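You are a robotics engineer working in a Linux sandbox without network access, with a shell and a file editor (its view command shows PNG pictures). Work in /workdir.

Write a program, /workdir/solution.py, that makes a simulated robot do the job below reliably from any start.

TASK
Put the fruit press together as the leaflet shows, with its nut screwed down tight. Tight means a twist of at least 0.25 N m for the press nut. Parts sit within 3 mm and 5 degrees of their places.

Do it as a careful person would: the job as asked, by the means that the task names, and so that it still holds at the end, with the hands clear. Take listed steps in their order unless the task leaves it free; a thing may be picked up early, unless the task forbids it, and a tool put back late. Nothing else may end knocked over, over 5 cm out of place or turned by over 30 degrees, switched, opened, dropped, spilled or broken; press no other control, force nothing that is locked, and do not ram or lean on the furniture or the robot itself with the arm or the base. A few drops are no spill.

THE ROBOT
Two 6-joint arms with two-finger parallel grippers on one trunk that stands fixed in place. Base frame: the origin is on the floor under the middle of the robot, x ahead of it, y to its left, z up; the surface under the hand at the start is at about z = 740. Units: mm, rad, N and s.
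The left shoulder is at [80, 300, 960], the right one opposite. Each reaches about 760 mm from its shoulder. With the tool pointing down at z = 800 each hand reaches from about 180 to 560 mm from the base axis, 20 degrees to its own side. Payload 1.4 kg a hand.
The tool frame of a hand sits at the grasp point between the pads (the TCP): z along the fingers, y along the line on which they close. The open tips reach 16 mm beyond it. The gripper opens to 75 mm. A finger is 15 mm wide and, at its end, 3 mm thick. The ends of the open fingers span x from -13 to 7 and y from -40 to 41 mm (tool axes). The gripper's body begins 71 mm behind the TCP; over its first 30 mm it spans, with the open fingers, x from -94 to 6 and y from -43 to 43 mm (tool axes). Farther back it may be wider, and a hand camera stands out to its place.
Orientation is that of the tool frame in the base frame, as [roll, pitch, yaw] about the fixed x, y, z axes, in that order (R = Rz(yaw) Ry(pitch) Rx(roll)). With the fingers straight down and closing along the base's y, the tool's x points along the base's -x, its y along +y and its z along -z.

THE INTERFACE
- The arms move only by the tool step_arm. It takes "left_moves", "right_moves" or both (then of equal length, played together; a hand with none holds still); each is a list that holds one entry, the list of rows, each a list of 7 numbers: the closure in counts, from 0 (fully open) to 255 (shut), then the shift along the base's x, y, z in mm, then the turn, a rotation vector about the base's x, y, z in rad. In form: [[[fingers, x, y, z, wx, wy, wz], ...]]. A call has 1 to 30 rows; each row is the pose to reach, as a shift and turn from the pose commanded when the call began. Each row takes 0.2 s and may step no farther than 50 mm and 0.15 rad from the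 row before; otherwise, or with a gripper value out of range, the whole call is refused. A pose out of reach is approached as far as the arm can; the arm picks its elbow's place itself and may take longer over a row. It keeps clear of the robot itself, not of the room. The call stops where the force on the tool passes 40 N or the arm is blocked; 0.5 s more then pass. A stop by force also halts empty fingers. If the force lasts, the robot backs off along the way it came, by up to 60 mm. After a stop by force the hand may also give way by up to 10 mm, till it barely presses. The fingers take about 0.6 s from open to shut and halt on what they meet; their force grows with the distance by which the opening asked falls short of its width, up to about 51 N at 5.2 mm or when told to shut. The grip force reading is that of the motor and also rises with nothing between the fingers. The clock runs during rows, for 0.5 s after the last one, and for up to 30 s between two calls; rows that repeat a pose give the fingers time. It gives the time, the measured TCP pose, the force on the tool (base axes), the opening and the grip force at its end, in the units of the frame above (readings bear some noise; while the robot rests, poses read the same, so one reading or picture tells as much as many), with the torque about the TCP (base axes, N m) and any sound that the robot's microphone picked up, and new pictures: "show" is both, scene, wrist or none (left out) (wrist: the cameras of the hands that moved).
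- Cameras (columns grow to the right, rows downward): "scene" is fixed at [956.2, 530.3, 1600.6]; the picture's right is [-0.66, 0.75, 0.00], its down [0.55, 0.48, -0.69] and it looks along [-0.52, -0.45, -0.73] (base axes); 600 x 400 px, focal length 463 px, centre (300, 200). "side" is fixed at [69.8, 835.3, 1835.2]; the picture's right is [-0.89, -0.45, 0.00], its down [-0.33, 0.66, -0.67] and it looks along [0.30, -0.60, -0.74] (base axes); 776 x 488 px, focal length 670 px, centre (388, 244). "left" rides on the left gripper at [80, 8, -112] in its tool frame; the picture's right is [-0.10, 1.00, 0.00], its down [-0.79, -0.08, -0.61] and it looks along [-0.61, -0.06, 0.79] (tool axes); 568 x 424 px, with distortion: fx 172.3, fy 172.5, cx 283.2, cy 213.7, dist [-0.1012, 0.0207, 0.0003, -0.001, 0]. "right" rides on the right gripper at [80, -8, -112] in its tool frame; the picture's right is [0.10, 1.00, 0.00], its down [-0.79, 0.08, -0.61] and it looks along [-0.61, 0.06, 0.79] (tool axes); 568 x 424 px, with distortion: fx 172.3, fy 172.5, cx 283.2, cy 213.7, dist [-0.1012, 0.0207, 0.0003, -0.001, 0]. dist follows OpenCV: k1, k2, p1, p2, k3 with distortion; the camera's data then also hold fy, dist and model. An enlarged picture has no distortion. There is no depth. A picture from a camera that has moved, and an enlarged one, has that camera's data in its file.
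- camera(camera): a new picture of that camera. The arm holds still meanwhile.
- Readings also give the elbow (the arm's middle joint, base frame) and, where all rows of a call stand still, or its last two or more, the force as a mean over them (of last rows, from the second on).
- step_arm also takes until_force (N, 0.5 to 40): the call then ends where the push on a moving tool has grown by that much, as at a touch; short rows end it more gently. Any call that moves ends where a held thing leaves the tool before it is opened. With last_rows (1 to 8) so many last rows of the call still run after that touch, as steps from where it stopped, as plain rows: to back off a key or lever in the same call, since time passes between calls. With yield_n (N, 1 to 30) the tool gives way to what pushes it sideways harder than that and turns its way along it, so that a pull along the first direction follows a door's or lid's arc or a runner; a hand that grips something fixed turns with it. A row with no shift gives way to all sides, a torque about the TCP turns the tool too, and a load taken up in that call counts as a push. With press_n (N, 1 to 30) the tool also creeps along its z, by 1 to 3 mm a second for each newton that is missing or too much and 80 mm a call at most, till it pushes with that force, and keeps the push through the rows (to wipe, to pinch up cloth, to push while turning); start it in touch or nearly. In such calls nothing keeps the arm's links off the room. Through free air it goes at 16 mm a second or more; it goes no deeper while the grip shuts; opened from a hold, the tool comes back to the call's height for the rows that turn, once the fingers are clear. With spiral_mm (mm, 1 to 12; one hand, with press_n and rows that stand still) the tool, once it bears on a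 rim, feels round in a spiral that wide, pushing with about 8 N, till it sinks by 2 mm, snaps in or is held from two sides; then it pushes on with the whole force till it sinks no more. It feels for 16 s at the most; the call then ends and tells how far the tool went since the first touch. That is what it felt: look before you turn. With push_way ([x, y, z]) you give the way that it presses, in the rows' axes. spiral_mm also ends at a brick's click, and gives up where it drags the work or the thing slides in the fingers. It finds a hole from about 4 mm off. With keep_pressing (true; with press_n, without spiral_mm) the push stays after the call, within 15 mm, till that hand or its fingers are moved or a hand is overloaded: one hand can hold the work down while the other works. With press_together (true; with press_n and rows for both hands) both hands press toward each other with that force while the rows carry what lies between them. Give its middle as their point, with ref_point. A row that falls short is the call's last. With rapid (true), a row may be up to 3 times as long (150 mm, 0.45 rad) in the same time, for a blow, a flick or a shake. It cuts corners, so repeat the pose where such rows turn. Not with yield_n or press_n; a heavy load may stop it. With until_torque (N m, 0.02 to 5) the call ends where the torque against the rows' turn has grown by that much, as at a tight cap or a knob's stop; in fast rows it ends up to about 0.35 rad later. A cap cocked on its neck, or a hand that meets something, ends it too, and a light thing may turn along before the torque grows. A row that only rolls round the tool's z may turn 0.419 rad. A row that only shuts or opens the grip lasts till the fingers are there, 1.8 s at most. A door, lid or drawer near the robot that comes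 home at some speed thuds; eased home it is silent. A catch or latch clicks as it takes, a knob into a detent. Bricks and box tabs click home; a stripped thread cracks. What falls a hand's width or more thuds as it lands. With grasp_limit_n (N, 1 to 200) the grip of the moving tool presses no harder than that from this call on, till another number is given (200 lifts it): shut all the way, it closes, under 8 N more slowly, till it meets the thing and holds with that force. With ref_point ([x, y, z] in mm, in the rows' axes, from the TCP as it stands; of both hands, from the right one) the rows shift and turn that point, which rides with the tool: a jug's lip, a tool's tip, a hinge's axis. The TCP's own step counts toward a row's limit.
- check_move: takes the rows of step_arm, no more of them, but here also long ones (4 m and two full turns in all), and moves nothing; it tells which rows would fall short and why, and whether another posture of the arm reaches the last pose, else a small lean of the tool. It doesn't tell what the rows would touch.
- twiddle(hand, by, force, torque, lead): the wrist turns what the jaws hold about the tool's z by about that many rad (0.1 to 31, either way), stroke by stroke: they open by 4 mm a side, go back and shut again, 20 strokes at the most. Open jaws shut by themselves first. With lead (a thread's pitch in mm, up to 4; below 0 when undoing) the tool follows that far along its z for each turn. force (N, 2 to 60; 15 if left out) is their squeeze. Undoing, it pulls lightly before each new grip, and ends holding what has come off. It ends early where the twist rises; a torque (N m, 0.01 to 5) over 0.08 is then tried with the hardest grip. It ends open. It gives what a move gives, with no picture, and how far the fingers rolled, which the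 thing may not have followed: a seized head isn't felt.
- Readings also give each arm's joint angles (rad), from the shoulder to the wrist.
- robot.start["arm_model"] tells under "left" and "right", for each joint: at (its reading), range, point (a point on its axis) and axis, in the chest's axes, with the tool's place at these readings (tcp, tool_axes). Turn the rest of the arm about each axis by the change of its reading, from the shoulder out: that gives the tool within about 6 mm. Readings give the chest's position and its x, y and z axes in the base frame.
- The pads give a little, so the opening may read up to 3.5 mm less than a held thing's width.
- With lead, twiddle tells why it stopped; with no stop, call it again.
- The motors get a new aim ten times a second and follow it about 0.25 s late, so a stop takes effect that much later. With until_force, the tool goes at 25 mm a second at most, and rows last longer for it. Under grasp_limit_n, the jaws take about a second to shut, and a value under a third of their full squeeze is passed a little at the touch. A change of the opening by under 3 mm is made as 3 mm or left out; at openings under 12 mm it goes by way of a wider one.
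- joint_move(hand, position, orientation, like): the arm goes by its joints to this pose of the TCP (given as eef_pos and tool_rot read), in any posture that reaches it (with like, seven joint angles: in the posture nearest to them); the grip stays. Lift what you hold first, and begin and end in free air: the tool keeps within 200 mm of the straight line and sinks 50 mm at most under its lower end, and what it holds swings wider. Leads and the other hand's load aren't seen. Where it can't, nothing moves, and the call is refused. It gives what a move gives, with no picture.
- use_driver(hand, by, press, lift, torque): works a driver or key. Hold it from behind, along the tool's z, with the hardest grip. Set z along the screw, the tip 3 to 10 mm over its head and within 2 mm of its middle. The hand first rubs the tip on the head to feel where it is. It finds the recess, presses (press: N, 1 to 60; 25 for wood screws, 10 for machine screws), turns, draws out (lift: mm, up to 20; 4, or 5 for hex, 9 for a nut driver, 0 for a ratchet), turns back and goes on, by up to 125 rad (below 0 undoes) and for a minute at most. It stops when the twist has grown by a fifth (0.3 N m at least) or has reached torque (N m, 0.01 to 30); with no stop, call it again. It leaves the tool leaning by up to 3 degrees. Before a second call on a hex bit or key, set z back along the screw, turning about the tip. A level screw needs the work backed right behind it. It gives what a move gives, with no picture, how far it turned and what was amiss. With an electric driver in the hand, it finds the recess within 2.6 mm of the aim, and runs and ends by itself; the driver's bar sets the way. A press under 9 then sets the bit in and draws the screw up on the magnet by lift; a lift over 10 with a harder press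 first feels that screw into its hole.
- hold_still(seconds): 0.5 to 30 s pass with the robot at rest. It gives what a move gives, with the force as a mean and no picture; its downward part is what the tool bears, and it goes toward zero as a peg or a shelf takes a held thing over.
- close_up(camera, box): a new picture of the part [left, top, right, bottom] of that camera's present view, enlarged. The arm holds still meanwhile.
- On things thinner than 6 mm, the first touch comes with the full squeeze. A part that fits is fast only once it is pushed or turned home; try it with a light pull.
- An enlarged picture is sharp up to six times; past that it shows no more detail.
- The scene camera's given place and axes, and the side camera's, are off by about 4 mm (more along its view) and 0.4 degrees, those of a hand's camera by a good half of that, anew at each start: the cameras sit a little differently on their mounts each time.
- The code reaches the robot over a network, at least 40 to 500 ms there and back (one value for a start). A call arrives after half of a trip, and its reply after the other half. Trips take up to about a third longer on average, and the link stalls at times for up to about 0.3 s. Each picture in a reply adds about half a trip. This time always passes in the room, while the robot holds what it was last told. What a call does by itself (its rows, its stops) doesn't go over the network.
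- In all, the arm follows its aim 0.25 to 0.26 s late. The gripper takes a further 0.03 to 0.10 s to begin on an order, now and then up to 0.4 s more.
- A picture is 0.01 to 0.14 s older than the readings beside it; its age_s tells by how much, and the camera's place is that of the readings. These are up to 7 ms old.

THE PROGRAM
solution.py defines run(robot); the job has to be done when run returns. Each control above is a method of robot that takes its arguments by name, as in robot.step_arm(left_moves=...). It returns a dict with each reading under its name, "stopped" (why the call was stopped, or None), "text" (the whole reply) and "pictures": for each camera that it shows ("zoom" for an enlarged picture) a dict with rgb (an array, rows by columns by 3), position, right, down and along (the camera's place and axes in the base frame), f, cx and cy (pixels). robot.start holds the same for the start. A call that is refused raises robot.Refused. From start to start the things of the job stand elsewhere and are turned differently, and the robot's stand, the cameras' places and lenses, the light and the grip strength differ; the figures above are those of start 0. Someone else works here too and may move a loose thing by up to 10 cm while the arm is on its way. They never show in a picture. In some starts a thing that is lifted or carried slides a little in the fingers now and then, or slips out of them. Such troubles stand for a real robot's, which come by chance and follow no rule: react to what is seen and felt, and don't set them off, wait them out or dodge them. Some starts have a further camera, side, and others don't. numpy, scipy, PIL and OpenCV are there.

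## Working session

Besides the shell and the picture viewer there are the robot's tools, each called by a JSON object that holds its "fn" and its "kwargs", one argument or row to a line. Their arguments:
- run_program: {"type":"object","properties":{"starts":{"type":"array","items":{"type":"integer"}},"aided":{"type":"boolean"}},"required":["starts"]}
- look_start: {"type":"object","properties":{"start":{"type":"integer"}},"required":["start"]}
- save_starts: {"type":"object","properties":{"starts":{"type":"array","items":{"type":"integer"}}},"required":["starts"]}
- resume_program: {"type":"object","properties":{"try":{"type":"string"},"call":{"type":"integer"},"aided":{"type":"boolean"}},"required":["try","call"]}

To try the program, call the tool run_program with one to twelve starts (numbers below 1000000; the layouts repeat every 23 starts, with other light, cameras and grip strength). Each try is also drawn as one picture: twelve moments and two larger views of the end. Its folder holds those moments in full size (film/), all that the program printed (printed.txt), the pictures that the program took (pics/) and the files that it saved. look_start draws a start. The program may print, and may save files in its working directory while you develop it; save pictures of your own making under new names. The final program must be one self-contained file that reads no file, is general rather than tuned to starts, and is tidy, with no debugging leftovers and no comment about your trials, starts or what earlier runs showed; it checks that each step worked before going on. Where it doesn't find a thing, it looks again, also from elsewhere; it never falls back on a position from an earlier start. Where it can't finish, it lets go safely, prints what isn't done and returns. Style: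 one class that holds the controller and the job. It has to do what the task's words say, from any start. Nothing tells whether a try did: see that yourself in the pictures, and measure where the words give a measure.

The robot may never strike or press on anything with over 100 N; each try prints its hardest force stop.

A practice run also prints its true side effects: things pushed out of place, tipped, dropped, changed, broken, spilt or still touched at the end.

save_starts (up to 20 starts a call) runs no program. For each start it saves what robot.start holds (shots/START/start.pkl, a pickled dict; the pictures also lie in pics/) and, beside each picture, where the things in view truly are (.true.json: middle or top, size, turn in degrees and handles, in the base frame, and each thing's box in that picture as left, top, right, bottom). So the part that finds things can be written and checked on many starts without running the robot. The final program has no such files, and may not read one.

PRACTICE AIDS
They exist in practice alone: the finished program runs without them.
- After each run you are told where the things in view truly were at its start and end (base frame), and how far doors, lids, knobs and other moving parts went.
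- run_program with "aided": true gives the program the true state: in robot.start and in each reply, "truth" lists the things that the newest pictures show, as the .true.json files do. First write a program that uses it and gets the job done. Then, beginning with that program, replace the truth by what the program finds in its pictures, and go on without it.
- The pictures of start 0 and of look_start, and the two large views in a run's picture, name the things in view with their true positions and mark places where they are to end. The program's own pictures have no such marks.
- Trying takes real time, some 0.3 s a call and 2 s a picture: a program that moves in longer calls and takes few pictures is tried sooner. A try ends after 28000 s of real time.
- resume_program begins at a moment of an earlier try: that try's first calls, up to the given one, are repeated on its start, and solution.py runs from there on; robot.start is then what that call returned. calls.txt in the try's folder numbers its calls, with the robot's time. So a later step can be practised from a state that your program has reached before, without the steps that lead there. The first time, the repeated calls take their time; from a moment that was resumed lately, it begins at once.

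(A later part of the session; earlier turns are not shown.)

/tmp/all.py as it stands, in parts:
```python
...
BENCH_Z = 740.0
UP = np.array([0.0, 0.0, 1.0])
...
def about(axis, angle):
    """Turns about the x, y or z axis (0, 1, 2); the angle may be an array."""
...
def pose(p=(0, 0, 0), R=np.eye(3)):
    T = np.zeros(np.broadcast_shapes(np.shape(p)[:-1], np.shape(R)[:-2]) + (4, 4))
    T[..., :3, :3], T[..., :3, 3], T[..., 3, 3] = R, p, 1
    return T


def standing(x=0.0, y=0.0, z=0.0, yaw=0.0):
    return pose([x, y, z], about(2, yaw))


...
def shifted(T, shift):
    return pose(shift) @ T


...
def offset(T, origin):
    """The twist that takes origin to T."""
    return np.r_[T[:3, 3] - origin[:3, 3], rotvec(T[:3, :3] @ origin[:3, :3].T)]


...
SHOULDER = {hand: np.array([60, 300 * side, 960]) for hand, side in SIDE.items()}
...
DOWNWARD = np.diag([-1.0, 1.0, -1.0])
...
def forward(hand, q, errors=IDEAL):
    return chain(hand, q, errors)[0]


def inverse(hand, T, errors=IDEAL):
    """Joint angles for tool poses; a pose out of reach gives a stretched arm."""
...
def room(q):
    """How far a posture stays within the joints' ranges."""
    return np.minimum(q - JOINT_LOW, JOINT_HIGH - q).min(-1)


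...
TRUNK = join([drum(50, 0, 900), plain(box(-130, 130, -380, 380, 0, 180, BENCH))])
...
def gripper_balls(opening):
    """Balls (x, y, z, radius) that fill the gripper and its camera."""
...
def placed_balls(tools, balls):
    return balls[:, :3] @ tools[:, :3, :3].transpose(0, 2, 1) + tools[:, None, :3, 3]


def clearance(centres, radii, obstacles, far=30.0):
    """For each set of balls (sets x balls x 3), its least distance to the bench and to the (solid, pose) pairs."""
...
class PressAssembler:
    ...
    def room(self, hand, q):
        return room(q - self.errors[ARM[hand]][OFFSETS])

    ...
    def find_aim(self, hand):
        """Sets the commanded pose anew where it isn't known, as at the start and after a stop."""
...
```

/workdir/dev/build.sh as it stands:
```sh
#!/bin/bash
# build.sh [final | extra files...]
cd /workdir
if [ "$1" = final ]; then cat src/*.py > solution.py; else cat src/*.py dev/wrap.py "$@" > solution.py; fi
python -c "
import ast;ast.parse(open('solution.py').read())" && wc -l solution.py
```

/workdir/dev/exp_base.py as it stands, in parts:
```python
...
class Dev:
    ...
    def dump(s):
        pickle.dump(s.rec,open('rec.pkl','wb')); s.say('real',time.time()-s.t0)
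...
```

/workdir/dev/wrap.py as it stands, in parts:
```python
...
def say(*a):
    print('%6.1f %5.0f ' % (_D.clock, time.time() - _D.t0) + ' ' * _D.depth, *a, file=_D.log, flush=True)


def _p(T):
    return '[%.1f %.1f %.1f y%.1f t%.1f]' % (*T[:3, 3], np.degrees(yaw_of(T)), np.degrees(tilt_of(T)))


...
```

```bash
cd /workdir; cat > dev/z1.py <<'E'


def _main(job):
    rng = np.random.default_rng(0); out = []; hand = 'right'; arm = job.arms[hand]
    job.find_aim(hand)
    balls = gripper_balls(20)
    while len(out) < 220:
        bearing = rng.uniform(-1.9, 1.0); r = rng.uniform(130, 300)
        p = SHOULDER[hand] * [1, 1, 0] + [r * np.cos(bearing), r * np.sin(bearing), rng.uniform(760, 900)]
        T = pose(p, about(2, bearing + rng.choice([0, 1]) * rng.uniform(-2, 2)) @ about(1, -rng.uniform(-0.7, 0.8)) @ DOWNWARD)
        S = shifted(T, 70 * np.array([np.cos(bearing), np.sin(bearing), 0.5]))
        c = clearance(placed_balls(T[None], balls), balls[:, 3], [(TRUNK, standing(z=BENCH_Z))], 200)
        c = clearance(placed_balls(shifted(T, 500 * UP)[None], balls), balls[:, 3], [(TRUNK, standing(z=BENCH_Z + 500))], 200)[0]
        if min(room(inverse(hand, T)), room(inverse(hand, S))) < 0.05 or not -5 < c < 75: continue
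        q0, q1 = arm.joints, inverse(hand, S)
        way = [forward(hand, q) for q in np.linspace(q0, q1, 6)[1:]] + [T]
        rows = [[190, *offset(W, arm.aim).tolist()] for W in way]
        try: text = job.robot.robot.check_move(**{hand + '_moves': [rows]})['text']
        except Exception as e: text = 'REFUSED ' + str(e)
        out.append((T, S, c, text)); say('%.1f' % c, _p(T), text[:260].replace('\n', ' | '))
    pickle.dump(out, open('guard.pkl', 'wb'))
E
dev/build.sh dev/z1.py
```

```text
1733 solution.py
```

{"fn": "run_program", "kwargs": {
  "starts": [0]
}}

```text
start 0: the program ran to its end; ended at 94 s after 221 calls; force stops 0; side effects: none; picture: runs/020_start0/film.png
truly, at the start (base frame, mm): oak stave middle [504.0, 329.0, 798.0], turned -90.0 degrees; oak stave middle [504.0, 287.0, 798.0], turned -90.0 degrees; oak stave middle [504.0, 245.0, 798.0], turned -90.0 degrees; oak stave middle [504.0, 203.0, 798.0], turned -90.0 degrees; oak stave middle [504.0, 161.0, 798.0], turned -90.0 degrees; oak stave middle [530.0, -174.0, 798.0], turned -96.0 degrees; oak stave middle [526.0, -216.0, 798.0], turned -96.0 degrees; oak stave middle [522.0, -257.0, 798.0], turned -96.0 degrees; oak stave middle [518.0, -299.0, 798.0], turned -96.0 degrees; oak stave middle [513.0, -341.0, 798.0], turned -96.0 degrees; steel hoop middle [645.0, 303.0, 751.0], turned -83.0 degrees; half plate middle [390.0, -110.0, 761.0], turned -117.0 degrees; press block middle [621.0, -247.0, 773.0], turned -86.0 degrees; half plate middle [375.0, -368.0, 761.0], turned -88.0 degrees; press block middle [625.0, -346.0, 773.0], turned -74.0 degrees; thrust collar middle [372.0, 59.0, 748.0], turned -102.0 degrees
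truly, at the end (base frame, mm): oak stave middle [504.0, 329.0, 798.0], turned -90.0 degrees; oak stave middle [504.0, 287.0, 798.0], turned -90.0 degrees; oak stave middle [504.0, 245.0, 798.0], turned -90.0 degrees; oak stave middle [504.0, 203.0, 798.0], turned -90.0 degrees; oak stave middle [504.0, 161.0, 798.0], turned -90.0 degrees; oak stave middle [530.0, -174.0, 798.0], turned -96.0 degrees; oak stave middle [526.0, -216.0, 798.0], turned -96.0 degrees; oak stave middle [522.0, -257.0, 798.0], turned -96.0 degrees; oak stave middle [518.0, -299.0, 798.0], turned -96.0 degrees; oak stave middle [513.0, -341.0, 798.0], turned -96.0 degrees; steel hoop middle [645.0, 303.0, 751.0], turned -83.0 degrees; half plate middle [390.0, -110.0, 761.0], turned -117.0 degrees; press block middle [621.0, -247.0, 773.0], turned -86.0 degrees; half plate middle [375.0, -368.0, 761.0], turned -88.0 degrees; press block middle [625.0, -346.0, 773.0], turned -74.0 degrees; thrust collar middle [372.0, 59.0, 748.0], turned -102.0 degrees
```

```bash
cd /workdir; wc -l src/*; ls dev runs
```

```text
  208 src/a_geo.py
  157 src/b_solid.py
  217 src/c_parts.py
  197 src/d_vision.py
  380 src/e_job.py
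  384 src/f_job.py
 1543 total
dev:
ba.py
bench.py
bench_make.py
build.sh
calib.py
dims.py
e1.py
e2.py
e3.py
e4.py
exp_base.py
fake.py
fit0.py
grid.py
kin.py
lg.sh
load.py
load2.py
mont.py
off.py
plot.py
res.sh
shapes0.py
sub.py
t1.py
t2.py
t3.py
t4.py
t5.py
t6.py
t7.py
tools.py
u1.py
u2.py
u3.py
u4.py
u5.py
u6.py
u7.py
u8.py
u9.py
v1.py
v2.py
v3.py
v4.py
v5.py
vis.py
w1.py
w2.py
w3.py
w4.py
w5.py
w6.py
wrap.py
x0.py
x1.py
x2.py
x3.py
x4.py
y1.py
y2.py
y3.py
z1.py

runs:
002_start0
003_start0
003_start1
003_start12
003_start15
003_start3
003_start9
004_start0
004_start12
004_start3
005_start0
005_start12
005_start3
006_start12
007_start0
007_start3
008_start0
008_start1
008_start10
008_start11
008_start13
008_start14
008_start2
008_start4
008_start5
008_start6
008_start7
008_start8
009_start0
009_start1
009_start12
010_start12
011_start12
012_start12
013_start12
014_start12
015_start12
016_start12
017_start12
018_start12
019_start13
019_start2
019_start3
019_start5
019_start6
019_start8
020_start0
```

```bash
cd /workdir; cat src/a_geo.py src/b_solid.py
```

```text
"""Assembles the fruit press as its leaflet shows and screws its nut down tight.

Every part is found by fitting its model to the edges in the pictures. The bolted base is the landmark against which
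the arms and cameras are calibrated. Lengths are in mm, angles in rad, poses are 4 x 4 matrices in the base frame.
"""
from functools import cache
from itertools import product
from types import SimpleNamespace

import cv2
import numpy as np
from scipy.optimize import linear_sum_assignment
from scipy.spatial.transform import Rotation

BENCH_Z = 740.0
UP = np.array([0.0, 0.0, 1.0])


# ---------------------------------------------------------------------------------------------------- geometry

def unit(v):
    v = np.asarray(v, float)
    return v / np.maximum(np.linalg.norm(v, axis=-1, keepdims=True), 1e-12)


def rot(v):
    angle = np.linalg.norm(v)
    x, y, z = np.divide(v, max(angle, 1e-12))
    K = np.array([[0, -z, y], [z, 0, -x], [-y, x, 0]])
    return np.eye(3) + np.sin(angle) * K + (1 - np.cos(angle)) * K @ K


def rotvec(R):
    return Rotation.from_matrix(R).as_rotvec()


def about(axis, angle):
    """Turns about the x, y or z axis (0, 1, 2); the angle may be an array."""
    R = np.zeros(np.shape(angle) + (3, 3))
    i, j = (axis + 1) % 3, (axis + 2) % 3
    R[..., axis, axis] = 1
    R[..., i, i] = R[..., j, j] = np.cos(angle)
    R[..., j, i] = np.sin(angle)
    R[..., i, j] = -R[..., j, i]
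    return R


def pose(p=(0, 0, 0), R=np.eye(3)):
    T = np.zeros(np.broadcast_shapes(np.shape(p)[:-1], np.shape(R)[:-2]) + (4, 4))
    T[..., :3, :3], T[..., :3, 3], T[..., 3, 3] = R, p, 1
    return T


def standing(x=0.0, y=0.0, z=0.0, yaw=0.0):
    return pose([x, y, z], about(2, yaw))


def inv(T):
    return pose(-T[:3, :3].T @ T[:3, 3], T[:3, :3].T)


def apply(T, points):
    return np.asarray(points, float) @ T[:3, :3].T + T[:3, 3]


def shifted(T, shift):
    return pose(shift) @ T


def twist(T, x):
    """T shifted by x[:3] and turned by x[3:] about its own origin, in base axes."""
    return pose(T[:3, 3] + x[:3], rot(x[3:]) @ T[:3, :3])


def offset(T, origin):
    """The twist that takes origin to T."""
    return np.r_[T[:3, 3] - origin[:3, 3], rotvec(T[:3, :3] @ origin[:3, :3].T)]


def between(start, end, mm, rad):
    """Poses on the straight way from start (left out) to end, in steps of at most that size."""
    way = offset(end, start)
    count = int(max(np.linalg.norm(way[:3]) / mm, np.linalg.norm(way[3:]) / rad)) + 1
    return [twist(start, way * (k + 1) / count) for k in range(count)]


def yaw_of(T):
    return np.arctan2(T[1, 0], T[0, 0])


def tilt_of(T):
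    return np.arccos(np.clip(T[2, 2], -1, 1))


def doubt(shift, rise, tilt, turn):
    """Covariance of a pose from its spreads in the plane, in height, in tilt and about the vertical."""
    return np.diag(np.square([shift, shift, rise, tilt, tilt, turn]))


# -------------------------------------------------------------------------------------------------------- arms

SIDE = {'left': 1.0, 'right': -1.0}
SHOULDER = {hand: np.array([60, 300 * side, 960]) for hand, side in SIDE.items()}
UPPER_ARM, FOREARM, WRIST = 264.0, 252.23, 74.0
TCP_FROM_WRIST = np.array([44.0, 0.0, 166.3])
DOWNWARD = np.diag([-1.0, 1.0, -1.0])
JOINT_LOW = np.array([-2.5, -1.536, 0.5, -1.536, -1.536, -2.059])
JOINT_HIGH = np.array([2.5, 2.059, 3.054, 1.536, 1.536, 2.059])
GRAVITY = np.array([0, 0, -9.81])
STIFFNESS = np.array([80.0, 80.0, 80.0, 10.0, 10.0, 10.0])  # N m / rad
LAG = np.radians([0.43, 0.85, 0.28, 0.25, 0.37, 0.38])  # how far each joint trails its aim, by friction and play
LAG_ONSET = np.radians([0.07, 0.05, 0.25, 0.25, 0.13, 0.15])  # the travel over which half of that builds up
LEVERS = np.array([500.0, 500.0, 400.0, 250.0, 250.0, 250.0])  # mm of way that a rad of each joint counts for


# What parts the true tool from the read one: the joints' offsets, their sag under weight, their play, the links'
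# lengths, the shoulder's place, the camera's seat, and a rest that holds only near the place where it was seen.
OFFSETS, SAG, PLAY, STRETCH, MOUNT, SEAT, REST = map(slice, (0, 6, 10, 13, 15, 18, 24), (6, 10, 13, 15, 18, 24, 30))
IDEAL = np.zeros(30)
ARM_TYPICAL = np.r_[np.zeros(6), np.radians([0.04, 0.03, 0.25, 0.9]), np.radians([0.2, 0.05, 0.04]), np.zeros(17)]
ARM_SPREAD = np.r_[np.radians([0.7, 0.8, 0.8, 2.5, 2.5, 3.5]), np.radians([0.04, 0.06, 0.1, 0.3]),
                   np.radians([0.05, 0.04, 0.03]), [1.5, 1.5], [6.0, 4.0, 3.0], [2.0, 2.0, 4.0], np.radians([0.25] * 3),
                   np.radians([0.05, 0.05, 0.07, 0.1, 0.1, 0.1])]

# All that is learnt from the landmark: its own pose, the scene camera's error and each arm's errors.
PRESS, SCENE, ARM = slice(0, 3), slice(3, 9), {'left': slice(9, 39), 'right': slice(39, 69)}


def chain(hand, q, errors=IDEAL):
    """Tool pose, a point on each joint's axis, and the axes; q may hold many postures."""
    q = np.moveaxis(q, -1, 0)
    turn = about(2, q[0])
    out, across = turn[..., 0], turn[..., 1]
    upper, fore = [UPPER_ARM, FOREARM] + errors[STRETCH]

    def link(length, rise):
        return length * (np.cos(rise)[..., None] * out + np.sin(rise)[..., None] * UP)

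    lean = np.pi - q[1] - q[2] - q[3]
    shoulder = SHOULDER[hand] + errors[MOUNT] + 20 * out
    elbow = shoulder + link(upper, np.pi / 2 - q[1])
    hinge = elbow + link(fore, 1.811 - q[1] - q[2])
    wrist = hinge + link(WRIST, lean - np.pi / 2)
    leaned = turn @ about(1, -lean)
    R = leaned @ about(0, q[4]) @ about(2, q[5]) @ DOWNWARD
    points = np.stack([shoulder - 20 * out, shoulder, elbow, hinge, wrist, wrist], -2)
    axes = np.stack([turn[..., 2], across, across, across, leaned[..., 0], -R[..., 2]], -2)
    return pose(wrist + R @ TCP_FROM_WRIST, R), points, axes


def forward(hand, q, errors=IDEAL):
    return chain(hand, q, errors)[0]


def inverse(hand, T, errors=IDEAL):
    """Joint angles for tool poses; a pose out of reach gives a stretched arm."""
    R = T[..., :3, :3]
    upper, fore = [UPPER_ARM, FOREARM] + errors[STRETCH]
    wrist = T[..., :3, 3] - R @ TCP_FROM_WRIST - SHOULDER[hand] - errors[MOUNT]
    turn = np.arctan2(wrist[..., 1], wrist[..., 0])
    M = about(2, -turn) @ R @ DOWNWARD
    lean = np.arctan2(-M[..., 0, 2], M[..., 2, 2])
    x = np.hypot(wrist[..., 0], wrist[..., 1]) - 20 - WRIST * np.sin(lean)
    z = wrist[..., 2] + WRIST * np.cos(lean)
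    bend = np.arccos(np.clip((x * x + z * z - upper ** 2 - fore ** 2) / (2 * upper * fore), -1, 1))
    rise = np.arctan2(z, x) + np.arctan2(fore * np.sin(bend), upper + fore * np.cos(bend))
    q1, q2 = np.pi / 2 - rise, 1.811 - np.pi / 2 + bend
    return np.stack([turn, q1, q2, np.pi - q1 - q2 - lean, np.arcsin(np.clip(-M[..., 1, 2], -1, 1)),
                     np.arctan2(M[..., 1, 0], M[..., 1, 1])], -1)


def within_range(q):
    """The posture within the joints' ranges; an arm stretched too far is drawn back along its line."""
    return (q + max(JOINT_LOW[2] - q[2], 0) * np.array([0, -0.5, 1, -0.5, 0, 0])).clip(JOINT_LOW, JOINT_HIGH)


def bearing_of(hand, point):
    return np.arctan2(*(point - SHOULDER[hand])[1::-1])


def room(q):
    """How far a posture stays within the joints' ranges."""
    return np.minimum(q - JOINT_LOW, JOINT_HIGH - q).min(-1)


def joint_torques(hand, q, point, force):
    """Torques (N m) that a force at a point on the tool puts on the joints."""
    _, points, axes = chain(hand, q)
    return (np.cross(point - points, force) * axes).sum(1) / 1000


def weight_torques(hand, q, load):
    """Torques of the arm's own weight and of a load (kg) in its fingers."""
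    T, points, axes = chain(hand, q)
    centres = [points[1:3].mean(0), points[2:4].mean(0), points[3:5].mean(0), points[4],
               apply(T, [-44, 0, -100]), T[:3, 3]]
    masses = np.array([1.47, 0.98, 0.47, 0.4, 0.75, load])
    carried = np.array([1, 2, 3, 4, 5, 5])[:, None] >= np.arange(6)
    moments = (np.cross(np.array(centres)[:, None] - points, GRAVITY) * axes).sum(-1) / 1000
    return masses @ (moments * carried)


def true_joints(hand, q, aim, load, errors):
    """The true joint angles at those readings."""
    angles = q + errors[OFFSETS] + errors[REST]
    angles[1:5] += errors[SAG] * weight_torques(hand, q, load)[1:5]
    angles[[0, 4, 5]] -= errors[PLAY] * np.tanh((aim - q)[[0, 4, 5]] / 0.003)
    return angles


# ------------------------------------------------------------------------------------------------------ shapes

# How each material's upper face looks against the bench: log brightness, log red/green, log green/blue.
BENCH, RED, OAK, BEECH, PINE, STEEL, IRON, RUBBER = range(8)
LOOKS = np.array([[0, 0, 0], [-0.45, 1.3, 0.1], [0.1, 0.42, 0.33], [0.35, 0.38, 0.5], [0.4, 0.2, 0.5],
                  [0.6, 0, 0.05], [-0.6, 0, 0], [-0.6, 0, 0]])
CHANNELS = np.array([[0.3, 0.6, 0.1], [1, -1, 0], [0, 1, -1]])
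TRUST = np.array([1.0, 4.0, 3.0])


def new_shape(corners=(), planes=(), looks=(), marks=(), mark_looks=(), rods=()):
    """Convex solids (corners, planes, looks), marks on their edges (place, tangent, the two faces' normals) and
    places on round sides (rods), whose outline depends on the eye."""
    return SimpleNamespace(corners=list(corners), planes=list(planes), looks=list(looks), rods=list(rods),
                           marks=np.reshape(marks, (-1, 4, 3)), mark_looks=np.array(mark_looks, int), packed=None)


def join(shapes):
    return new_shape(**{key: [item for shape in shapes for item in getattr(shape, key)]
                        for key in ('corners', 'planes', 'looks', 'marks', 'mark_looks', 'rods')})


def moved(shape, T):
    R, p = T[:3, :3], T[:3, 3]
    marks = shape.marks @ R.T
    marks[:, 0] += p
    planes = [np.column_stack([f[:, :3] @ R.T, f[:, 3] + f[:, :3] @ R.T @ p]) for f in shape.planes]
    return new_shape([apply(T, c) for c in shape.corners], planes, shape.looks, marks, shape.mark_looks,
                     [(T @ rod[0],) + rod[1:] for rod in shape.rods])


def mirrored(shape):
    return moved(shape, np.diag([1.0, -1.0, 1.0, 1.0]))


def around(shape, count):
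    return join([moved(shape, standing(yaw=2 * np.pi * k / count)) for k in range(count)])


def plain(shape):
    return new_shape(shape.corners, shape.planes, shape.looks)


def only_marks(shape, keep=slice(None)):
    return new_shape(marks=shape.marks[keep], mark_looks=shape.mark_looks[keep])


def level(xy, z):
    return np.column_stack([xy, np.full(len(xy), float(z))])


def rect(x0, x1, y0, y1, inset=0.0):
    return [(x0 + inset, y0 + inset), (x1 - inset, y0 + inset), (x1 - inset, y1 - inset), (x0 + inset, y1 - inset)]


def loft(rings, look, step=3.0):
    """A convex solid through stacked counter-clockwise polygons."""
    rings = np.array(rings, float)
    n = rings.shape[1]
    after = np.roll(rings, -1, 1)
    sides = unit(np.cross(after[:-1] - rings[1:], after[1:] - rings[:-1]))
    low, high = (unit(np.cross(r - r.mean(0), np.roll(r, -1, 0) - r.mean(0)).sum(0)) for r in (rings[0], rings[-1]))
    bands = np.concatenate([np.tile(-low, (1, n, 1)), sides, np.tile(high, (1, n, 1))])
    normals = np.vstack([-low, high, sides.reshape(-1, 3)])
    normals = normals[np.sort(np.unique(normals.round(3) + 0.0, axis=0, return_index=True)[1])]
    edges = [(rings[k, i], after[k, i], bands[k, i], bands[k + 1, i]) for k in range(len(rings)) for i in range(n)]
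    edges += [(rings[k, i], rings[k + 1, i], sides[k, i - 1], sides[k, i]) for k in range(len(sides)) for i in range(n)]
    marks = []
    for a, b, n1, n2 in edges:
        count = int(np.linalg.norm(b - a) / step + 0.4) if n1 @ n2 < 0.97 else 0
        marks += [[a + (b - a) * (j + 0.7) / (count + 0.4), unit(b - a), n1, n2] for j in range(count)]
    corners = rings.reshape(-1, 3)
    planes = np.column_stack([normals, (corners @ normals.T).max(0)])
    return new_shape([corners], [planes], [look], marks, [look] * len(marks))


def box(x0, x1, y0, y1, z0, z1, look, top=None, foot=None, step=3.0):
    """A box; top and foot are (inset, height) of the bevels there."""
    rings = [(foot[0], z0), (0, z0 + foot[1])] if foot else [(0, z0)]
    rings += [(0, z1 - top[1]), (top[0], z1)] if top else [(0, z1)]
    return loft([level(rect(x0, x1, y0, y1, inset), z) for inset, z in rings], look, step)


def lathe(profile, look, span=(0, 2 * np.pi), step=3.0):
    """A convex (radius, height) outline, counter-clockwise, turned about z."""
    profile = np.array(profile, float)
    run = np.roll(profile, -1, 0) - profile
    out = unit(np.column_stack([run[:, 1], -run[:, 0]]))
    arc = span[1] - span[0]

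    def turned(rz, a):
        return np.stack(np.broadcast_arrays(rz[..., 0] * np.cos(a), rz[..., 0] * np.sin(a), rz[..., 1]), -1)

    if profile[:, 0].min() > 0:
        cuts = np.linspace(*span, int(arc * np.sqrt(profile[:, 0].max()) / 1.7) + 2)
        solids = [[turned(profile, b), turned(profile, a)] for a, b in zip(cuts, cuts[1:])]
    else:
        solids = [[turned(p, np.linspace(0, 2 * np.pi, 16, endpoint=False)) for p in profile if p[0] > 0]]
    marks, rods = [], []
    for i, p in enumerate(profile):
        count = int(p[0] * arc / step)
        a = span[0] + arc * (np.arange(count) + 0.5) / max(count, 1)
        marks += list(np.stack([turned(p, a), turned(np.array([1.0, 0]), a + np.pi / 2),
                                turned(out[i - 1], a), turned(out[i], a)], 1))
        count = int(np.linalg.norm(run[i]) / step + 0.4) if out[i, 0] > 0.3 else 0
        rods += [(np.eye(4), p + run[i] * (j + 0.7) / (count + 0.4), out[i], look) for j in range(count)]
    return join([loft(rings, look, np.inf) for rings in solids]
                + [new_shape(marks=marks, mark_looks=[look] * len(marks), rods=rods)])


def packed(shape):
    """The solids of a shape as arrays: faces, middles and bounding radii."""
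    if shape.packed is None:
        most = max(len(f) for f in shape.planes)
        faces = np.array([np.vstack([f] + [f[:1]] * (most - len(f))) for f in shape.planes])
        middles = np.array([(c.min(0) + c.max(0)) / 2 for c in shape.corners])
        radii = np.array([np.linalg.norm(c - m, axis=1).max() for c, m in zip(shape.corners, middles)])
        shape.packed = faces, middles, radii
    return shape.packed


def cast(shape, eye, rays):
    """Distance, face normal and look of what unit rays from the eye first hit."""
    faces, middles, radii = packed(shape)
    reach, normal, look = np.full(len(rays), np.inf), np.zeros((len(rays), 3)), np.zeros(len(rays), int)
    to = middles - eye
    i, k = np.nonzero((to ** 2).sum(1) - np.maximum(rays @ to.T, 0) ** 2 < radii ** 2)
    if len(i):
        slope = np.einsum('nfc,nc->nf', faces[k, :, :3], rays[i])
        slope[np.abs(slope) < 1e-9] = 1e-9
        t = (faces[:, :, 3] - faces[:, :, :3] @ eye)[k] / slope
        enter = np.where(slope < 0, t, -np.inf)
        face, enter = enter.argmax(1), enter.max(1)
        hits = np.nonzero((enter > 0) & (enter < np.where(slope > 0, t, np.inf).min(1)))[0]
        hits = hits[np.argsort(-enter[hits])]
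        reach[i[hits]], normal[i[hits]] = enter[hits], faces[k[hits], face[hits], :3]
        look[i[hits]] = np.array(shape.looks)[k[hits]]
    return reach, normal, look


def marks_from(shape, eye):
    """The edge marks of a shape, with those on the outlines of its round sides as seen from the eye."""
    marks, looks = [shape.marks], list(shape.mark_looks)
    for T, (r, z), (nr, nz), look in shape.rods:
        e = (eye - T[:3, 3]) @ T[:3, :3]
        swing = np.arccos(np.clip((r * nr + (z - e[2]) * nz) / (nr * np.hypot(e[0], e[1]) + 1e-9), -1, 1))
        for way in (1, -1):
            a, b = np.arctan2(e[1], e[0]) + way * swing, way * 0.3
            mark = np.array([[r * np.cos(a), r * np.sin(a), z], [-nz * np.cos(a), -nz * np.sin(a), nr],
                             [nr * np.cos(a - b), nr * np.sin(a - b), nz], [nr * np.cos(a + b), nr * np.sin(a + b), nz]])
            mark = mark @ T[:3, :3].T
            mark[0] += T[:3, 3]
            marks.append(mark[None])
            looks.append(look)
    return np.concatenate(marks), np.array(looks, int)
```

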